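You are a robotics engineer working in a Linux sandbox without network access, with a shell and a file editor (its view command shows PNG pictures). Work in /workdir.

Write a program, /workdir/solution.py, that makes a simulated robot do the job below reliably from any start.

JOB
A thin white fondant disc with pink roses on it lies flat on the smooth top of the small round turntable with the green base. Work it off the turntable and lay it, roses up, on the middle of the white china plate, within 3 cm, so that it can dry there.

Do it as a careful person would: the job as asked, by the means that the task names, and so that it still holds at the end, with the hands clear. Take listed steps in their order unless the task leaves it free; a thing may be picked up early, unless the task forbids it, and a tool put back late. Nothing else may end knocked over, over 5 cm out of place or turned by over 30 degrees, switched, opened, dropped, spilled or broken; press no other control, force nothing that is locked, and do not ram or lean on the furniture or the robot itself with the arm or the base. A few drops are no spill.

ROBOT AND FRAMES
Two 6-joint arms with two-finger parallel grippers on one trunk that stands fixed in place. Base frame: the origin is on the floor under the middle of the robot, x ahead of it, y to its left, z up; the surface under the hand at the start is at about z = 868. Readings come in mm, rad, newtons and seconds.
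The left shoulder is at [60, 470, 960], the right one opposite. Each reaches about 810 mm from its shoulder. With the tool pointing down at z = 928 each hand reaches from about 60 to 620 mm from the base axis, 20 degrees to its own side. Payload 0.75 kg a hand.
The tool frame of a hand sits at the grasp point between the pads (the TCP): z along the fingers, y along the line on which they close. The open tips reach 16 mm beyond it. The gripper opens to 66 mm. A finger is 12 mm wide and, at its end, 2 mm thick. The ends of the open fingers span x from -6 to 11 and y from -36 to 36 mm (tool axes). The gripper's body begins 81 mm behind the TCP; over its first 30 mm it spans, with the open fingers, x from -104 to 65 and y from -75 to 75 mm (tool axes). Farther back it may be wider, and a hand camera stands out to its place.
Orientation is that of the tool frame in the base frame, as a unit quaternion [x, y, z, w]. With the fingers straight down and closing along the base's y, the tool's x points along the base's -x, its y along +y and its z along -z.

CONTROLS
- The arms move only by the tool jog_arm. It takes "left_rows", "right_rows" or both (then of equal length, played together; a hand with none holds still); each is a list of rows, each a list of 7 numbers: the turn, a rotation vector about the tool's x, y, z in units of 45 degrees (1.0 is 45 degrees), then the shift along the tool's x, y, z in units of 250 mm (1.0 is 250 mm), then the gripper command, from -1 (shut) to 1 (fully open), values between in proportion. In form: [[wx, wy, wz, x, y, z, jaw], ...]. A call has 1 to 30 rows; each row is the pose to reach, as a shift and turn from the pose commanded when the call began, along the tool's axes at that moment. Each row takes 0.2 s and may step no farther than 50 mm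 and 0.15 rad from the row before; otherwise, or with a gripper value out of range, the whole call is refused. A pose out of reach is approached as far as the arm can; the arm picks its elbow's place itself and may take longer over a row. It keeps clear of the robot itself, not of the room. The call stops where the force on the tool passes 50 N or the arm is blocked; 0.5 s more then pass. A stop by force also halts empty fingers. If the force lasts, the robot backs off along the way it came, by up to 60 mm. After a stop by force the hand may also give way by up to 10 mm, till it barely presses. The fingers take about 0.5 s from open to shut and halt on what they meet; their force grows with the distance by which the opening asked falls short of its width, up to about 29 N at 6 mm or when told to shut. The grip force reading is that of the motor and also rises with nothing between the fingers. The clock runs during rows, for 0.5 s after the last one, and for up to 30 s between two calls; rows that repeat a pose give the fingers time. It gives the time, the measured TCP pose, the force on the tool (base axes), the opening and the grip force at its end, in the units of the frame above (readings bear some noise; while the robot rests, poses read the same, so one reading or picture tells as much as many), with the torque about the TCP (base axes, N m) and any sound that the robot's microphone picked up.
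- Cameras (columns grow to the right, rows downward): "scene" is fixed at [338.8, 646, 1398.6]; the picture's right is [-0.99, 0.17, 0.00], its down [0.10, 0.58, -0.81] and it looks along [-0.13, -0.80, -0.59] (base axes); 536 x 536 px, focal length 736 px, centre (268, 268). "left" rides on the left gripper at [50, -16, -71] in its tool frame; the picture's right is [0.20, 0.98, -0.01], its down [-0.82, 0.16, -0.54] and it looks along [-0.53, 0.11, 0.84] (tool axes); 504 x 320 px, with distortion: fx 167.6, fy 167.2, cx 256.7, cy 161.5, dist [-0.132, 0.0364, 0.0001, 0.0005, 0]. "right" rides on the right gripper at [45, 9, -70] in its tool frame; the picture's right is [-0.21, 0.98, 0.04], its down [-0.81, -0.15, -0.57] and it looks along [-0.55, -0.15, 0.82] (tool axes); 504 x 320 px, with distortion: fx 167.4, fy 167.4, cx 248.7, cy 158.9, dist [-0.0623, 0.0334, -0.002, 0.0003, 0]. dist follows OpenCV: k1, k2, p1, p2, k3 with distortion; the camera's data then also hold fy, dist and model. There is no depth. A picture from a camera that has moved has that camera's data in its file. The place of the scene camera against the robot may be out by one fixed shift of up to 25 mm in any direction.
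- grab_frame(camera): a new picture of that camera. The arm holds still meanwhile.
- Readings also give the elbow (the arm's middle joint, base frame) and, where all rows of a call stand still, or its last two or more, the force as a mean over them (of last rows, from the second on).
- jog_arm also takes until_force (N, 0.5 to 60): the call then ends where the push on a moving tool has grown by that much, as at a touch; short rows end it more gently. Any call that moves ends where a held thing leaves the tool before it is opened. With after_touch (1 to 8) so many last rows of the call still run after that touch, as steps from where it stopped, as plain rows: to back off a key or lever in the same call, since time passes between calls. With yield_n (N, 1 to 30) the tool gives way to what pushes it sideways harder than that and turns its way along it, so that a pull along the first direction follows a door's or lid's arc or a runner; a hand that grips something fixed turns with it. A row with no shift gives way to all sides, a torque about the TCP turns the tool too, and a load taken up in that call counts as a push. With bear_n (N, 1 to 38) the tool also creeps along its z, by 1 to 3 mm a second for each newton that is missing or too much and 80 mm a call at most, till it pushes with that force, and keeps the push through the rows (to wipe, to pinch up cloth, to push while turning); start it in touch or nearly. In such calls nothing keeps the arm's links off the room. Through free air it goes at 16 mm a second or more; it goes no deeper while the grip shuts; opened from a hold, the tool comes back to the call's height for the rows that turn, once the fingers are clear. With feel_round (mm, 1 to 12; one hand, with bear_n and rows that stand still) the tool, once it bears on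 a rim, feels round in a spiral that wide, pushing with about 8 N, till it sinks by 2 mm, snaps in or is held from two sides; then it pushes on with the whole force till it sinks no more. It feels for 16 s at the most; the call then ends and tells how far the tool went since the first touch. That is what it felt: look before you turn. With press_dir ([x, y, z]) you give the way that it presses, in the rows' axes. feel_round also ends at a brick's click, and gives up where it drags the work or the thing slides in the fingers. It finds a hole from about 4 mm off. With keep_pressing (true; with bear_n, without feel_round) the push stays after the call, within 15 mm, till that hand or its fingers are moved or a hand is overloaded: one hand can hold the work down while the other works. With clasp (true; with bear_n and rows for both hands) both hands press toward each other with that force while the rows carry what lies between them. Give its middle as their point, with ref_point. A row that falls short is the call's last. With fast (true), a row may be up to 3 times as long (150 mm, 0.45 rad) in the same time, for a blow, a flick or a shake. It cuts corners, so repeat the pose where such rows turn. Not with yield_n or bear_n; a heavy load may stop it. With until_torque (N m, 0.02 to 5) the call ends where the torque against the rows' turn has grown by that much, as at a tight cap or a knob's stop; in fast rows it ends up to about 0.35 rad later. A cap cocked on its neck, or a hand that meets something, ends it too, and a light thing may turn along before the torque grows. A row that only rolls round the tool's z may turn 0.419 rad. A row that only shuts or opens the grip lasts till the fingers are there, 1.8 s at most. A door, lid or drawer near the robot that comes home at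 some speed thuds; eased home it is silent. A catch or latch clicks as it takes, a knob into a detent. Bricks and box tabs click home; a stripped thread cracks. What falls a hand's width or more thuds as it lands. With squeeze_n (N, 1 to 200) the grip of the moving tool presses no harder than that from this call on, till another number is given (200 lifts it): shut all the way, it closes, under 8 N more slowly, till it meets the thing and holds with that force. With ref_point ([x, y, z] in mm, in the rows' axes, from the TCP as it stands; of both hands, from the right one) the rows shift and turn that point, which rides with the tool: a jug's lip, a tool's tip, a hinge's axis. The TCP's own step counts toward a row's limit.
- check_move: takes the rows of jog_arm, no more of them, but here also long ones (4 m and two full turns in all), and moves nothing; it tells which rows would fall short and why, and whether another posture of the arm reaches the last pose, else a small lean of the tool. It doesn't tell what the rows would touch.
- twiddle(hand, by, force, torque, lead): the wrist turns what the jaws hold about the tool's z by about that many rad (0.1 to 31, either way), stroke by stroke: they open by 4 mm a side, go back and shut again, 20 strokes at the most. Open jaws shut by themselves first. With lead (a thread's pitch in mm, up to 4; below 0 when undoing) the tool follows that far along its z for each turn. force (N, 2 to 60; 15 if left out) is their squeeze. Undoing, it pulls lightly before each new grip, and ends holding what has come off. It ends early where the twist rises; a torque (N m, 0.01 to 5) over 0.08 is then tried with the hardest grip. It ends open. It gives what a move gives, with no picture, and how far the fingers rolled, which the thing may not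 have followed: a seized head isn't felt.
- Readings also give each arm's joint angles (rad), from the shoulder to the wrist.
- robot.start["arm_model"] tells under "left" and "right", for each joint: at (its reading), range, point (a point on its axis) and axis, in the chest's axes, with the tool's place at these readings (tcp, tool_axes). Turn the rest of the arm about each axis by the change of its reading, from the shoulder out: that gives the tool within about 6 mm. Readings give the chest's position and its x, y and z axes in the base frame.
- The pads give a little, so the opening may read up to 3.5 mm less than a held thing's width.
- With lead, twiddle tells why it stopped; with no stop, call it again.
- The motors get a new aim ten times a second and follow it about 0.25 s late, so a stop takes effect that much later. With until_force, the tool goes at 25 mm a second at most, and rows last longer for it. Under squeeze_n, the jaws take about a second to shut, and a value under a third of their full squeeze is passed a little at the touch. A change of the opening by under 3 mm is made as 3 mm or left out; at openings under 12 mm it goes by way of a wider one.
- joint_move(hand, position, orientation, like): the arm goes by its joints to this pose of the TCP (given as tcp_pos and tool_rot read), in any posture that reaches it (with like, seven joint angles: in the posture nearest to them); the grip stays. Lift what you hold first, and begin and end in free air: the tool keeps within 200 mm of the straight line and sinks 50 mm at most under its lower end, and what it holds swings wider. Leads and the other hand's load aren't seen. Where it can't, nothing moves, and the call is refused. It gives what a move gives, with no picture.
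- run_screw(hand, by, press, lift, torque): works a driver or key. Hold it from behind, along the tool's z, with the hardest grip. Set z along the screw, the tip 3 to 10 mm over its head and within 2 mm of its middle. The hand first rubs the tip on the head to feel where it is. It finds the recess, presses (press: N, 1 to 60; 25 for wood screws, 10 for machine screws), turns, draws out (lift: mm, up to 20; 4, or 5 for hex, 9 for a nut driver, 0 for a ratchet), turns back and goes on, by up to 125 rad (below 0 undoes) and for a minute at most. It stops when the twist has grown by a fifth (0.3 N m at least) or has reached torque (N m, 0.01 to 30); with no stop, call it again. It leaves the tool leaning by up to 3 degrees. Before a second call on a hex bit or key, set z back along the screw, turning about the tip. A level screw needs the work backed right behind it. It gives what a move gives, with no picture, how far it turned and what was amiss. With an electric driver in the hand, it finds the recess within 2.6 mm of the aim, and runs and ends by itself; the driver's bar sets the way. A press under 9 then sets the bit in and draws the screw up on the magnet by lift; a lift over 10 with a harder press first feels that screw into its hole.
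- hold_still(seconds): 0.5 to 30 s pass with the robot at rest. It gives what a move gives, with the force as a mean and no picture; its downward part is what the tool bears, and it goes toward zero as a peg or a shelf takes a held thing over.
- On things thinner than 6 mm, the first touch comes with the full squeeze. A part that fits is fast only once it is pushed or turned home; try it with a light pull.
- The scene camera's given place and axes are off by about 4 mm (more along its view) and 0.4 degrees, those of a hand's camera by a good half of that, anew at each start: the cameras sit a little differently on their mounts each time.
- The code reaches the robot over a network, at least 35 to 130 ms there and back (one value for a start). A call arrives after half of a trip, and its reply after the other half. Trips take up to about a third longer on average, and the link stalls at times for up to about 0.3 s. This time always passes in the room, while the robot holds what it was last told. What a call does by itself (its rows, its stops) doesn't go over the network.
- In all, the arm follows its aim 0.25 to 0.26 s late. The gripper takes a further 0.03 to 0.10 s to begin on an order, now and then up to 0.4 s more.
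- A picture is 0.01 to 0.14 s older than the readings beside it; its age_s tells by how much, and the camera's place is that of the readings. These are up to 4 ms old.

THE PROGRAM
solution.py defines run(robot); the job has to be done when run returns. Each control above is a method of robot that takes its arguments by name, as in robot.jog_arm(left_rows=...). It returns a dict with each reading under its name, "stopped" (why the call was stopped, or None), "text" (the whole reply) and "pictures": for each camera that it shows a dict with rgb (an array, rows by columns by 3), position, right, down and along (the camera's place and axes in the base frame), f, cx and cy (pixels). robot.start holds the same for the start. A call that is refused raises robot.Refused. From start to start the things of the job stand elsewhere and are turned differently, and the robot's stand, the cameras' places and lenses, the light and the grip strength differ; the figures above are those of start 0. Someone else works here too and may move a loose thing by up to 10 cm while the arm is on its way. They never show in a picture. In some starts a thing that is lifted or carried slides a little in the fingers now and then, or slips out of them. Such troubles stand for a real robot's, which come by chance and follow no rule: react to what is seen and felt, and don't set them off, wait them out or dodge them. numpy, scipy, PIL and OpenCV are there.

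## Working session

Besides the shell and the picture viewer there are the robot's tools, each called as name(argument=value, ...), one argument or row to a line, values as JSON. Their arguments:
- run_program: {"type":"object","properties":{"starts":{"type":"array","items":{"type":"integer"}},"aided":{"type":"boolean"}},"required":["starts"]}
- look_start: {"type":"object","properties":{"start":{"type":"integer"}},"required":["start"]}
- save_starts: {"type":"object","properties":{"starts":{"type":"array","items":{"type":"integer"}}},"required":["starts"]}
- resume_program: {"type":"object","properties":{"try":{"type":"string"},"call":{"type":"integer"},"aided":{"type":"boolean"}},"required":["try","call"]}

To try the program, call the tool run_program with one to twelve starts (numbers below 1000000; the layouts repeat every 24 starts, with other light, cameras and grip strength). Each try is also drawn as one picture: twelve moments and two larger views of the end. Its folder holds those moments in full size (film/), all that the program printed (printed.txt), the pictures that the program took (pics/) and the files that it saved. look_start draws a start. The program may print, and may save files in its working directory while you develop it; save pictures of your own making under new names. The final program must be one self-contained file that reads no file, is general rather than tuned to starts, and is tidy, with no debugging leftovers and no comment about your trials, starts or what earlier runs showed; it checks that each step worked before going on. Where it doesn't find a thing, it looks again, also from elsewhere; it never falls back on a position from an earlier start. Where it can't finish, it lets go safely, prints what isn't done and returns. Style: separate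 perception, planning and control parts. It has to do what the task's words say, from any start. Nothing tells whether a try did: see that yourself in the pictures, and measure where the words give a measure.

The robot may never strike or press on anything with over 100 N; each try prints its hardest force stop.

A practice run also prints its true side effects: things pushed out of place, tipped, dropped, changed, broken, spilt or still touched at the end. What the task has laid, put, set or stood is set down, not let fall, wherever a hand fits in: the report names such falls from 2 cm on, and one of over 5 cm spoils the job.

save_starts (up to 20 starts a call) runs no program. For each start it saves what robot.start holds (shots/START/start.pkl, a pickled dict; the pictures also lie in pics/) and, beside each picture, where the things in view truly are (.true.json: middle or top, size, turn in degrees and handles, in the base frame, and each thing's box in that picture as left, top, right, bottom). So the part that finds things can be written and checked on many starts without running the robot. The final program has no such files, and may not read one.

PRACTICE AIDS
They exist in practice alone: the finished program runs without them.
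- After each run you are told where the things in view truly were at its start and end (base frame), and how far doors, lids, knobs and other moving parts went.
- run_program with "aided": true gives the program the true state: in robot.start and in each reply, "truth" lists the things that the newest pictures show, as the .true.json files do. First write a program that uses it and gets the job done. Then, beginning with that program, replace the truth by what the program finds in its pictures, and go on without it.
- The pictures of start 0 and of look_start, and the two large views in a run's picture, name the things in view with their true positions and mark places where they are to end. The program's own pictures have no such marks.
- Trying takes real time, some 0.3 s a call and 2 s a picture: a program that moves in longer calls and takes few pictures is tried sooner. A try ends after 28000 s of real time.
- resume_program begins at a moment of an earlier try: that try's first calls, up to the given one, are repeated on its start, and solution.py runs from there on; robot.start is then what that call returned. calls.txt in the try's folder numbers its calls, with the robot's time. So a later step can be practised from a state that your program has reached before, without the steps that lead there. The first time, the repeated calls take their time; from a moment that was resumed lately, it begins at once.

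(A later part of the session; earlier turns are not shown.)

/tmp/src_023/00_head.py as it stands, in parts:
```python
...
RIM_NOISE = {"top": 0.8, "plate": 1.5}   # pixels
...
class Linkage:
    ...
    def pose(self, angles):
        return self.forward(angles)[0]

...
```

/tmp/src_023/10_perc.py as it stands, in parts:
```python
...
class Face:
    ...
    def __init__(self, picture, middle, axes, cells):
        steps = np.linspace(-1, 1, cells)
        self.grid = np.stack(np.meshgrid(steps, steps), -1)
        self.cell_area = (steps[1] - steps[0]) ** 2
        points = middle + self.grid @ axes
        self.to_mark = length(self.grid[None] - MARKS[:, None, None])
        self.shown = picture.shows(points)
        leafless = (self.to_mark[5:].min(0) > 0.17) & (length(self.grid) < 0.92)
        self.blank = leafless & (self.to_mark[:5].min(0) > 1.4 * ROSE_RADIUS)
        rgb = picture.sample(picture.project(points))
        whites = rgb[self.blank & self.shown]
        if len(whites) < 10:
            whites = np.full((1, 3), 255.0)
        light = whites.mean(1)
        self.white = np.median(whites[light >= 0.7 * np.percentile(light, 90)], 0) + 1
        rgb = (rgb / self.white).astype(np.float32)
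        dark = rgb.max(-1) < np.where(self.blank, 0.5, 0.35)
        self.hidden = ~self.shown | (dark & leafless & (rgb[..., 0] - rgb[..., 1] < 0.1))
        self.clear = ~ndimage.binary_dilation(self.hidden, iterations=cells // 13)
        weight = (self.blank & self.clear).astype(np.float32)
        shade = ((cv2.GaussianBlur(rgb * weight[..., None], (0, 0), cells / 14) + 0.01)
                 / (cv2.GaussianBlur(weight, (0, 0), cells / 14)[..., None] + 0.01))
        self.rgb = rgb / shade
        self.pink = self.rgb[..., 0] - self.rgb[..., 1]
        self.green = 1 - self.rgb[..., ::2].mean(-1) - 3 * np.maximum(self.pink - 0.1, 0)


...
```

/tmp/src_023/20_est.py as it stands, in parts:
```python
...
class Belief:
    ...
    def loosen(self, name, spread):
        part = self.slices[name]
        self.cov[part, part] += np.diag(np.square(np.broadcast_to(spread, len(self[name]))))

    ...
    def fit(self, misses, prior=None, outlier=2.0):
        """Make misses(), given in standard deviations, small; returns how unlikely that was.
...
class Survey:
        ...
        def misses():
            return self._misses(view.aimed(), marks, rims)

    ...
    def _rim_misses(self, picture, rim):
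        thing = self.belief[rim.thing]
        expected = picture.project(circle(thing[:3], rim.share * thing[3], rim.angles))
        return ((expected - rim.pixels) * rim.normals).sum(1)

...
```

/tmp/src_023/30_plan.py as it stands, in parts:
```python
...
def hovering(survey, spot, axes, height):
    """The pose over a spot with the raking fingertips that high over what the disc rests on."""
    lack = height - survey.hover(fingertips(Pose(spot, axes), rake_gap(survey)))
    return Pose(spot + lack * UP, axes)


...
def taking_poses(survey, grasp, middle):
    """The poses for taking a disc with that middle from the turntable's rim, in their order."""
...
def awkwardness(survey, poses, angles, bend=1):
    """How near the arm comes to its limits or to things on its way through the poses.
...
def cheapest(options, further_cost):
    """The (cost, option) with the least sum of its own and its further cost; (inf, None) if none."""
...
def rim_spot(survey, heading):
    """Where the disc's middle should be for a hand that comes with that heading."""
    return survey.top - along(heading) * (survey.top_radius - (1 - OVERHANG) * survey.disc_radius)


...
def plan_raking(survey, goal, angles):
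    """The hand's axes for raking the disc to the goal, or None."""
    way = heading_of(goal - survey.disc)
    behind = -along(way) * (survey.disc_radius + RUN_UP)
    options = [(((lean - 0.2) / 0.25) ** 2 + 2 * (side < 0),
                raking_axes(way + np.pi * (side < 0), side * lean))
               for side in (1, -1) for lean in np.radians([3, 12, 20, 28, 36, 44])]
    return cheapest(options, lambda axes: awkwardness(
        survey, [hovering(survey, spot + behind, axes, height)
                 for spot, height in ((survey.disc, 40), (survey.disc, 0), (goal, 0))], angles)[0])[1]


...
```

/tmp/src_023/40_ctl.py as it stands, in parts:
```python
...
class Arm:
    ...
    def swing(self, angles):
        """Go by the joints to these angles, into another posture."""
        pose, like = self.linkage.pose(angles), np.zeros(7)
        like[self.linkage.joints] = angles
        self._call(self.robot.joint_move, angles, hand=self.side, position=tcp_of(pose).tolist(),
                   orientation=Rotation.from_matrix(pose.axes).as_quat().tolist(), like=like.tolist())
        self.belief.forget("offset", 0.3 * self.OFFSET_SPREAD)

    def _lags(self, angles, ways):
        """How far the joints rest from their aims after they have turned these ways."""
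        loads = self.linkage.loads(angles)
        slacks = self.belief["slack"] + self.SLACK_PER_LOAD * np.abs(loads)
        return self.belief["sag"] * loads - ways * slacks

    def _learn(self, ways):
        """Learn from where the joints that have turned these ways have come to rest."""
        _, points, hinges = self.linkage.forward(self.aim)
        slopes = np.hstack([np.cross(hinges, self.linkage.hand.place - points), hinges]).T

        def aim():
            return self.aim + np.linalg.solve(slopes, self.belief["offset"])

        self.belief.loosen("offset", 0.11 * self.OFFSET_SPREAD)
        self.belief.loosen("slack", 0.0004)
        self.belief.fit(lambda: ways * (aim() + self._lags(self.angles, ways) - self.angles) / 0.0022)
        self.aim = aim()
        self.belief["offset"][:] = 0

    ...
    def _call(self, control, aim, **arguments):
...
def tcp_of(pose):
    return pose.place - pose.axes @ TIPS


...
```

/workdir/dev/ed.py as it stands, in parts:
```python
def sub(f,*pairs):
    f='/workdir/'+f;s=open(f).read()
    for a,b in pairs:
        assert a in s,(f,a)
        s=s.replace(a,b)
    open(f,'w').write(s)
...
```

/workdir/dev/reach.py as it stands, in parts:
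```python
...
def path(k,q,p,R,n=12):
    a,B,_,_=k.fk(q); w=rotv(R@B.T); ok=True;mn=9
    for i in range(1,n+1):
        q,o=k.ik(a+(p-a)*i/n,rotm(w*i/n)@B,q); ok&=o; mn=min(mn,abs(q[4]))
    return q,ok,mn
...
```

```bash
cd /workdir && cat src/20_est.py; cat dev/build.sh
```

```text
# ---------------------------------------------------------------------------
# Estimation
# ---------------------------------------------------------------------------

WELL_SEEN = 24   # so many points of a rim are no chance match

Rim = namedtuple("Rim", "thing share angles pixels normals")   # share: of the thing's radius
# aimed() gives the picture as the belief places it; the rest tells how its rims are sought
View = namedtuple("View", "aimed windows darkest")


class Belief:
    """A Gaussian over named groups of numbers, kept by an iterated Kalman filter."""

    def __init__(self, **groups):
        self.slices, means, spreads = {}, [], []
        for name, (mean, spread) in groups.items():
            self.slices[name] = slice(len(means), len(means) + len(spread))
            means.extend(np.broadcast_to(mean, len(spread)))
            spreads.extend(spread)
        self.mean = np.array(means, float)
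        self.cov = np.diag(np.square(spreads, dtype=float))

    def __getitem__(self, name):
        return self.mean[self.slices[name]]

    def save(self):
        return self.mean.copy(), self.cov.copy()

    def restore(self, saved):
        self.mean, self.cov = saved[0].copy(), saved[1].copy()

    def loosen(self, name, spread):
        part = self.slices[name]
        self.cov[part, part] += np.diag(np.square(np.broadcast_to(spread, len(self[name]))))

    def forget(self, name, spread):
        part = self.slices[name]
        self.mean[part], self.cov[part], self.cov[:, part] = 0, 0, 0
        self.loosen(name, spread)

    def supposing(self, **changes):
        """As save(), with each named group shifted and loosened by its (shift, spread)."""
        present = self.save()
        for name, (shift, spread) in changes.items():
            self[name][:] += shift
            self.loosen(name, spread)
        supposed = self.save()
        self.restore(present)
        return supposed

    def fit(self, misses, prior=None, outlier=2.0):
        """Make misses(), given in standard deviations, small; returns how unlikely that was.

        prior is the belief as saved before this evidence; the present one if left out.
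        """
        prior_mean, prior_cov = prior or self.save()
        firmness = np.linalg.inv(prior_cov)
        for _ in range(2):
            start, slopes = misses(), []
            for index in range(len(self.mean)):
                self.mean[index] += 1e-5
                slopes.append((misses() - start) / 1e-5)
                self.mean[index] -= 1e-5
            slopes, weights = np.array(slopes), np.ones(len(start))
            for _ in range(6):
                total = firmness + (slopes * weights) @ slopes.T
                step = np.linalg.solve(total, firmness @ (prior_mean - self.mean)
                                       - slopes @ (weights * start))
                weights = 1 / (1 + ((start + step @ slopes) / outlier) ** 2)
            self.mean += step
        self.cov = np.linalg.inv(total)
        return (self.mean - prior_mean) @ firmness @ (self.mean - prior_mean)


def first_sight(picture, height):
    """The disc, the turntable's top and the plate as one picture shows them, or None.

    height is a first guess at the disc's; the disc's usual size then gives its distance.
    """
    disc = find_disc(picture, height, DISC_RADIUS * np.array([0.6, 1.5]))
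    if disc is None:
        return None
    face = picture.place + (disc[0] - picture.place) * DISC_RADIUS / disc[1]
    top = find_round(picture, face - DISC_THICKNESS * UP, 75,
                     DISC_RADIUS * np.array([1.9, 2.9]), TOP_WALL)
    if top is None:
        return None
    plate = find_round(picture, top[0] - PLATE_BELOW_TOP * UP, 480,
                       DISC_RADIUS * np.array([2.6, 3.4]), PLATE_WALL, avoid=top)
    return plate and ((face, disc[2]), top, plate)


class Survey:
    """Where the things and the working hand truly are, as all pictures so far tell it.

    The disc rests on the turntable's "top", on the "plate" or on the "table".
    """

    ARM_ERRORS = dict(joints=[0.02] * 3 + [0.035] * 3, shift=[30] * 3, twist=[0.015] * 3,
                      mount=[2.4] * 3)

    def __init__(self, sight):
        (face, yaw), top, plate = sight
        self.rest, self.held = "top", False
        self.linkage = self.angles = None
        self.hand_placed = self.scene_placed = False
        self.support = {}         # how many points of each thing's rims the last picture bore out
        self.seen_seat = np.inf   # the seat in the last picture that showed the disc and its rest
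        self.belief = Belief(
            top=([*top[0], top[1]], [80, 80, 80, 10]),
            plate=([*plate[0], plate[1]], [80, 80, 80, 10]),
            disc=([face[0], face[1], DISC_THICKNESS, yaw], [80, 80, 0.3, 0.2]),
            disc_radius=(DISC_RADIUS, [2.5]),
            scene_shift=(0, [12, 12, 12]), scene_twist=(0, [0.005] * 3),
            **{name: (0, spread) for name, spread in self.ARM_ERRORS.items()})
        self.belief.fit(lambda: np.array([(self.top[2] - self.plate[2] - PLATE_BELOW_TOP) / 5]))

    def use_arm(self, linkage, angles):
        """Make that arm's hand, of whose errors nothing is known yet, the working hand."""
        self.linkage, self.angles, self.hand_placed = linkage, angles, False
        for name, spread in self.ARM_ERRORS.items():
            self.belief.forget(name, spread)
        read = linkage.pose(angles).place
        self.belief.fit(lambda: (self.pose(angles).place - read) / 6)

    top = property(lambda self: self.belief["top"][:3].copy())
    top_radius = property(lambda self: self.belief["top"][3])
    plate = property(lambda self: self.belief["plate"][:3].copy())
    plate_radius = property(lambda self: self.belief["plate"][3])
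    disc_radius = property(lambda self: self.belief["disc_radius"][0])

    @property
    def disc(self):
        """The middle of the disc's painted face."""
        return self.belief["disc"][:3] + self.height(self.rest) * UP

    @property
    def seat(self):
        """The disc's offset from the middle of the plate, if it lies there, or else of the top."""
        return level(self.disc - (self.plate if self.rest == "plate" else self.top))

    @property
    def sure_of_seat(self):
        return self.rest == "table" or length(self.seat - self.seen_seat) < 4

    @property
    def overhang(self):
        return length(self.seat) + self.disc_radius - self.top_radius

    def height(self, rest):
        if rest == "top":
            return self.top[2]
        return self.plate[2] - (PLATE_DEPTH if rest == "plate" else PLATE_HEIGHT)

    def hover(self, points):
        """The least height of the points over what the disc rests on."""
        ground = self.height(self.rest)
        if self.rest == "plate":
            outward = length((points - self.plate)[:, :2]) / self.plate_radius
            ground += np.interp(outward, PLATE_SLOPE, [0, PLATE_DEPTH])
        return (points[:, 2] - ground).min()

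    def rest_under(self, point):
        if length(level(point - self.top)) < self.top_radius:
            return "top"
        return "plate" if length(level(point - self.plate)) < self.plate_radius else "table"

    def pose(self, angles):
        """The hand's true pose at these joint readings."""
        pose = self.linkage.pose(angles + self.belief["joints"])
        return Pose(pose.place + self.belief["shift"], pose.axes @ turn(self.belief["twist"]))

    def angles_for(self, pose, near):
        """The joint readings next to near at which the hand truly has the pose, or None."""
        angles = self.linkage.angles_for(self._of_linkage(pose), near + self.belief["joints"])
        return None if angles is None else angles - self.belief["joints"]

    def spans(self, pose):
        return self.linkage.spans(self._of_linkage(pose))

    def _of_linkage(self, pose):
        return Pose(pose.place - self.belief["shift"], pose.axes @ turn(-self.belief["twist"]))

    def note_touch(self, angles, gap):
        """The fingertips stand on what the disc rests on."""
        self.belief.fit(lambda: np.array([self.hover(fingertips(self.pose(angles), gap)) / 0.2]),
                        outlier=np.inf)

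    def note_push(self, shift):
        """The disc should have slid that far, and what it rests on may have stirred."""
        self.belief["disc"][:2] += shift[:2]
        self.belief.loosen("disc", [10, 10, self.rest == "plate", 0.3])
        if self.rest != "table":
            self.belief.loosen(self.rest, [1, 1, 0, 0])

    def see_fingers(self, picture, angles, gap):
        """Learn from the fingers' outlines in a hand's picture where its camera sits."""
        read = self.linkage.pose(angles)
        shares = np.linspace(0.2, 0.8, 6)[:, None]
        outline = FINGER_EDGES[:, :1] + shares * np.diff(FINGER_EDGES, axis=1) + [0, gap / 2, 0]

        def placed(points):
            return read.place + (points - self.belief["mount"]) @ read.axes.T

        fingers = [(edges.reshape(-1, 3), *measure_finger(picture, placed(edges)))
                   for edges in (outline, outline * [1, -1, 1])]
        self.belief.fit(lambda: np.concatenate(
            [((picture.project(placed(points[shown])) - pixels) * normals).sum(1) / 0.6
             for points, shown, pixels, normals in fingers]), outlier=1.0)

    def see_from_scene(self, picture):
        """Take in a picture of the scene camera; returns the names of the things that it shows."""
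        place, axes = picture.place, picture.axes

        def aimed():
            picture.place = place + self.belief["scene_shift"]
            picture.axes = turn(self.belief["scene_twist"]) @ axes
            return picture

        view = View(aimed, (4, 2), 0.03)
        for name, wall in (("top", TOP_WALL), ("plate", PLATE_WALL)):
            self.belief.loosen(name, [0.3, 0.3, 0, 0])
            thing = self.belief[name]
            found = find_round(aimed(), thing[:3], 130, (thing[3], thing[3]), wall)
            if found is not None and length(found[0] - thing[:3]) > 5:
                self._choose(view, NO_MARKS, self.belief.save(),
                             self._displaced(name, found[0] - thing[:3]))
        seen = self._see(view, *self._find_disc(aimed()), dict(scene_shift=(0, 5)))
        self.scene_placed = self.scene_placed or max(self.support.values()) >= WELL_SEEN
        return seen

    def _displaced(self, name, offset):
        """The belief if that thing has moved with its load; at first, if the scene camera is off."""
        if not self.scene_placed:
            return self.belief.supposing(scene_shift=(-offset, 25))
        change = [*offset, 0], [20, 20, 0, 0]
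        moved = (name, "disc") if name == self.rest and not self.held else (name,)
        return self.belief.supposing(**dict.fromkeys(moved, change))

    def see_from_hand(self, picture, angles):
        """Take in a picture of the hand's camera; returns the names of the things that it shows."""
        read = self.linkage.pose(angles)
        place, axes = read.axes.T @ (picture.place - read.place), read.axes.T @ picture.axes

        def aimed():
            hand = self.pose(angles)
            picture.place = hand.place + hand.axes @ (place + self.belief["mount"])
            picture.axes = hand.axes @ axes
            return picture

        distance, angle = separation(self.linkage.pose(self.angles), read)
        self.belief.loosen("shift", 0.7 + 0.008 * distance + 4 * angle)
        self.belief.loosen("twist", 0.003 + 0.00002 * distance + 0.01 * angle)
        self.angles = angles
        if self.hand_placed:
            rest, match = self._find_disc(aimed())
        else:
            rest, match = self.rest, find_disc(aimed(), self.disc[2],
                                               self.disc_radius * np.array([0.6, 1.7]))
            self.hand_placed = match is not None
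        view = View(aimed, (8, 4, 2), 0.2)
        return self._see(view, rest, match, dict(shift=(0, 15), twist=(0, 0.03)))

    def _find_disc(self, picture):
        """What the disc rests on and its match in the picture, or twice None."""
        rests = sorted(("top", "plate", "table"), key=lambda name: name != self.rest)
        for rest in [] if self.held else rests:
            match = find_disc(picture, self.height(rest) + DISC_THICKNESS,
                              self.disc_radius * np.array([0.82, 1.2]),
                              expected=(self.disc, self.belief["disc"][3]))
            if match and self.rest_under(match[0]) == rest:
                return rest, match
        return None, None

    def _see(self, view, rest, match, camera_off):
        """Fit a picture; returns the names of the things that it shows.

        A disc far from its expected place has been moved, unless the rims tell that the camera is off.
        """
        marks = NO_MARKS
        if match:
            middle, radius, yaw = match
            marks = measure_marks(view.aimed(), middle, disc_axes(radius, yaw))
            change = [*level(middle - self.disc), wrapped(yaw - self.belief["disc"][3])]
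            moved = self.belief.supposing(disc=(change, [30, 30, 3 * (rest != "top"), 0.5]))
            if rest != self.rest or abs(change[3]) > 0.5:
                self.rest = rest
                self.belief.restore(moved)
            elif self._surprise(view, marks) > 25:
                self._choose(view, marks, moved, self.belief.supposing(**camera_off))
        rims = self._fit(view, marks)
        self.support = {name: sum(len(rim.angles) for rim in rims if rim.thing == name)
                        for name in ("top", "plate")}
        if match and self.support.get(self.rest, 0) >= WELL_SEEN / 2:
            self.seen_seat = self.seat
        seen = {name for name, count in self.support.items() if count}
        return seen | {"disc"} if match else seen

    def _surprise(self, view, marks):
        before = self.belief.save()
        surprise = self.belief.fit(lambda: self._misses(view.aimed(), marks, []), outlier=np.inf)
        self.belief.restore(before)
        return surprise

    def _choose(self, view, marks, usual, unusual):
        """Adopt the usual belief, unless clearly more points of the rims bear out the other."""
        supports = []
        for supposed in (usual, unusual):
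            self.belief.restore(supposed)
            supports.append(sum(len(rim.angles) for rim in self._fit(view, marks)))
        self.belief.restore(unusual if supports[1] > supports[0] + 10 else usual)

    def _fit(self, view, marks):
        """Fit the disc's marks first, then the rims too, sought within ever narrower windows."""
        prior, rims = self.belief.save(), []

        def misses():
            return self._misses(view.aimed(), marks, rims)

        self.belief.fit(misses, prior, outlier=np.inf)
        for window in view.windows:
            rims = self._measure_rims(view, window)
            self.belief.fit(misses, prior, outlier=1.0)
        rims = [self._confirmed(view.aimed(), rim) for rim in self._measure_rims(view, 4)]
        self.belief.fit(misses, prior)
        return rims

    def _misses(self, picture, marks, rims):
        axes = disc_axes(self.disc_radius, self.belief["disc"][3])
        expected = picture.project(self.disc + MARKS[marks.numbers] @ axes)
        return np.concatenate([(expected - marks.pixels).ravel() / marks.noise]
                              + [self._rim_misses(picture, rim) / RIM_NOISE[rim.thing] for rim in rims])

    def _measure_rims(self, view, window):
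        """The plate's rim, the far rim of the turntable's top and, when near, its guide rings."""
        picture = view.aimed()
        rings = TOP_RINGS if window < 5 and length(picture.place - self.top) < 300 else ()
        rims = []
        for name, share in [("plate", 1), ("top", 1)] + [("top", ring) for ring in rings]:
            centre, radius = self.belief[name][:3], share * self.belief[name][3]
            angles = np.linspace(0, 2 * np.pi, int(72 * share), endpoint=False)
            points = circle(centre, radius, angles)
            usable = length((points - self.disc)[:, :2]) > self.disc_radius + 10
            if name == "top" and share == 1:
                usable &= ((points - picture.place) * unit(points - centre)).sum(1) > -8
            found = measure_rim(picture, centre, radius, angles[usable], window,
                                darkest=0.6 if share < 1 else view.darkest, line=share < 1)
            rims.append(Rim(name, share, *found))
        return rims

    def _rim_misses(self, picture, rim):
        thing = self.belief[rim.thing]
        expected = picture.project(circle(thing[:3], rim.share * thing[3], rim.angles))
        return ((expected - rim.pixels) * rim.normals).sum(1)

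    def _confirmed(self, picture, rim):
        """The points that lie on the rim's circle; none unless they are many and most."""
        keep = np.abs(self._rim_misses(picture, rim)) < 1.1
        keep &= keep.sum() >= max(7, 0.55 * len(keep))
        return rim._replace(angles=rim.angles[keep], pixels=rim.pixels[keep],
                            normals=rim.normals[keep])


#!/bin/sh
cd /workdir; cat src/*.py > solution.py; [ "$1" = final ] || cat dev/hooks.py >> solution.py
[ -n "$2" ] && echo "$2" >> solution.py
python3 -c "import solution"; rm -rf __pycache__
```

```bash
cd /workdir && dev/build.sh final && awk 'length>100{print FILENAME": "FNR": "length}' solution.py | wc -l; awk 'length>104{print FNR": "length": "$0}' solution.py; python3 -m pyflakes solution.py 2>&1 | head; python3 - <<'E'
import re,ast
s=open('solution.py').read()
t=ast.parse(s)
names=set()
for n in ast.walk(t):
    if isinstance(n,(ast.FunctionDef,ast.ClassDef)): names.add(n.name)
    if isinstance(n,ast.Name) and isinstance(n.ctx,ast.Store): names.add(n.id)
    if isinstance(n,ast.Attribute) and isinstance(n.ctx,ast.Store): names.add(n.attr)
    if isinstance(n,ast.arg): names.add(n.arg)
for n in sorted(names):
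    if len(re.findall(r'\b'+n+r'\b',s))<2: print('once:',n)
E
grep -n "open(\|pickle\|truth\|imwrite\|start 0\|trial" solution.py; tail -c 200 solution.py | cat -A | tail -3
```

```text
18
413: 107:         response = ndimage.gaussian_filter1d(light - light.mean(1, keepdims=True), 4, axis=1, order=2) * 16
978: 106:     """The hand's least distance from the turntable, the plate, the table, the deck and its arm's foot."""
python3.13: No module named pyflakes
once: __getitem__
once: cell_area
once: run
        print("The disc lies on the middle of the plate.")$
    except Setback as setback:$
        print("Not done:", setback)$
```

```bash
cd /workdir && awk 'length>100{print FILENAME": "FNR": "length": "$0}' src/*.py
```

```text
src/00_head.py: 157: 101:         """The moments of the arm's weight about its joints; about 1 at a shoulder half stretched."""
src/10_perc.py: 236: 107:         response = ndimage.gaussian_filter1d(light - light.mean(1, keepdims=True), 4, axis=1, order=2) * 16
src/10_perc.py: 280: 102:         column, row = half + np.clip(np.rint(offset[:2] / cell).astype(int), span - half, half - span)
src/20_est.py: 234: 101:         """The belief if that thing has moved with its load; at first, if the scene camera is off."""
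src/20_est.py: 279: 103:         A disc far from its expected place has been moved, unless the rims tell that the camera is off.
src/20_est.py: 333: 104:                               + [self._rim_misses(picture, rim) / RIM_NOISE[rim.thing] for rim in rims])
src/30_plan.py: 23: 101:     """The gap of two fingertips that keep the disc between them; wider where a wall is behind it."""
src/30_plan.py: 114: 106:     """The hand's least distance from the turntable, the plate, the table, the deck and its arm's foot."""
src/30_plan.py: 169: 101:     """The (cost, option) with the least sum of its own and its further cost; (inf, None) if none."""
src/30_plan.py: 205: 103:         headings = [(3 * (change / 0.3) ** 2, inward + change) for change in np.linspace(-0.3, 0.3, 7)]
src/30_plan.py: 211: 102:         poses = taking_poses(survey, grasp, survey.disc if raked else rim_spot(survey, grasp.heading))
src/30_plan.py: 222: 101:     """How far a freely running turntable would turn while the disc is raked straight to the goal."""
src/30_plan.py: 237: 102:                  for spot, height in ((survey.disc, 40), (survey.disc, 0), (goal, 0))], angles)[0])[1]
src/40_ctl.py: 85: 102:                    orientation=Rotation.from_matrix(pose.axes).as_quat().tolist(), like=like.tolist())
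src/40_ctl.py: 104: 102:         self.belief.fit(lambda: ways * (aim() + self._lags(self.angles, ways) - self.angles) / 0.0022)
src/50_job.py: 157: 101:         """Pictures of the workplace from one place after another, each with the arm that took it."""
src/50_job.py: 255: 101:         """Push the disc, whose middle lies by lead ahead of the fingertips, and see that it slid."""
src/50_job.py: 341: 101:         for name, step in (("steep", 12), ("rolling", 18), ("rolled", 18), ("out", 5), ("away", 15)):
```

```bash
cd /workdir && cat dev/ed.py && python3 - <<'E'
import sys; sys.path.insert(0,'dev')
from ed import *
sub('src/00_head.py',('''"""The moments of the arm's weight about its joints; about 1 at a shoulder half stretched."""''','''"""The moments of the arm's weight about its joints; 1 at a shoulder half stretched."""'''))
sub('src/10_perc.py',
('''        response = ndimage.gaussian_filter1d(light - light.mean(1, keepdims=True), 4, axis=1, order=2) * 16
''','''        relief = light - light.mean(1, keepdims=True)
        response = ndimage.gaussian_filter1d(relief, 4, axis=1, order=2) * 16
'''),
('''        column, row = half + np.clip(np.rint(offset[:2] / cell).astype(int), span - half, half - span)
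''','''        column, row = np.clip(half + np.rint(offset[:2] / cell).astype(int), span, 2 * half - span)
'''),
('''        self.cell_area = (steps[1] - steps[0]) ** 2
''',''))
sub('src/20_est.py',
('''"""The belief if that thing has moved with its load; at first, if the scene camera is off."""''','''"""The belief if that thing has moved with its load; at first, if the camera is off."""'''),
('''A disc far from its expected place has been moved, unless the rims tell that the camera is off.''','''A disc far from its place has been moved, unless the rims tell that the camera is off.'''),
('''        return np.concatenate([(expected - marks.pixels).ravel() / marks.noise]
                              + [self._rim_misses(picture, rim) / RIM_NOISE[rim.thing] for rim in rims])
''','''        of_rims = [self._rim_misses(picture, rim) / RIM_NOISE[rim.thing] for rim in rims]
        return np.concatenate([(expected - marks.pixels).ravel() / marks.noise, *of_rims])
'''))
sub('src/30_plan.py',
('''"""The gap of two fingertips that keep the disc between them; wider where a wall is behind it."""''','''"""The gap of two fingertips that keep the disc between them; wider with a wall behind it."""'''),
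('''"""The hand's least distance from the turntable, the plate, the table, the deck and its arm's foot."""''','''"""The hand's least distance from turntable, plate, table, deck and its arm's foot."""'''),
('''"""The (cost, option) with the least sum of its own and its further cost; (inf, None) if none."""''','''"""The (cost, option) with the least sum of its own and its further cost, or (inf, None)."""'''),
('''        headings = [(3 * (change / 0.3) ** 2, inward + change) for change in np.linspace(-0.3, 0.3, 7)]
''','''        headings = [(3 * (change / 0.3) ** 2, inward + change)
                    for change in np.linspace(-0.3, 0.3, 7)]
'''),
('''        poses = taking_poses(survey, grasp, survey.disc if raked else rim_spot(survey, grasp.heading))
''','''        middle = survey.disc if raked else rim_spot(survey, grasp.heading)
        poses = taking_poses(survey, grasp, middle)
'''),
('''"""How far a freely running turntable would turn while the disc is raked straight to the goal."""''','''"""How far a free turntable would turn while the disc is raked straight to the goal."""'''),
('''    return cheapest(options, lambda axes: awkwardness(
        survey, [hovering(survey, spot + behind, axes, height)
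                 for spot, height in ((survey.disc, 40), (survey.disc, 0), (goal, 0))], angles)[0])[1]
''','''
    def effort(axes):
        poses = [hovering(survey, spot + behind, axes, height)
                 for spot, height in ((survey.disc, 40), (survey.disc, 0), (goal, 0))]
        return awkwardness(survey, poses, angles)[0]

    return cheapest(options, effort)[1]
'''))
sub('src/40_ctl.py',
('''        self._call(self.robot.joint_move, angles, hand=self.side, position=tcp_of(pose).tolist(),
                   orientation=Rotation.from_matrix(pose.axes).as_quat().tolist(), like=like.tolist())
''','''        self._call(self.robot.joint_move, angles, hand=self.side, like=like.tolist(),
                   position=tcp_of(pose).tolist(),
                   orientation=Rotation.from_matrix(pose.axes).as_quat().tolist())
'''),
('''        self.belief.loosen("offset", 0.11 * self.OFFSET_SPREAD)
        self.belief.loosen("slack", 0.0004)
        self.belief.fit(lambda: ways * (aim() + self._lags(self.angles, ways) - self.angles) / 0.0022)
''','''        def misses():
            return ways * (aim() + self._lags(self.angles, ways) - self.angles) / 0.0022

        self.belief.loosen("offset", 0.11 * self.OFFSET_SPREAD)
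        self.belief.loosen("slack", 0.0004)
        self.belief.fit(misses)
'''))
sub('src/50_job.py',
('''"""Pictures of the workplace from one place after another, each with the arm that took it."""''','''"""Pictures of the workplace from one place after another, each with its arm, if any."""'''),
('''"""Push the disc, whose middle lies by lead ahead of the fingertips, and see that it slid."""''','''"""Push the disc, whose middle lies lead ahead of the fingertips, and see that it slid."""'''),
('''        for name, step in (("steep", 12), ("rolling", 18), ("rolled", 18), ("out", 5), ("away", 15)):
''','''        for name, step in dict(steep=12, rolling=18, rolled=18, out=5, away=15).items():
'''))
E
dev/build.sh dev; awk 'length>100{print FILENAME": "FNR": "length": "$0}' src/*.py
```

```text
def sub(f,*pairs):
    f='/workdir/'+f;s=open(f).read()
    for a,b in pairs:
        assert a in s,(f,a)
        s=s.replace(a,b)
    open(f,'w').write(s)
def cut(f,a,b,new):
    f='/workdir/'+f;s=open(f).read();i=s.index(a);j=s.index(b,i) if b else len(s)
    open(f,'w').write(s[:i]+new+s[j:])
```

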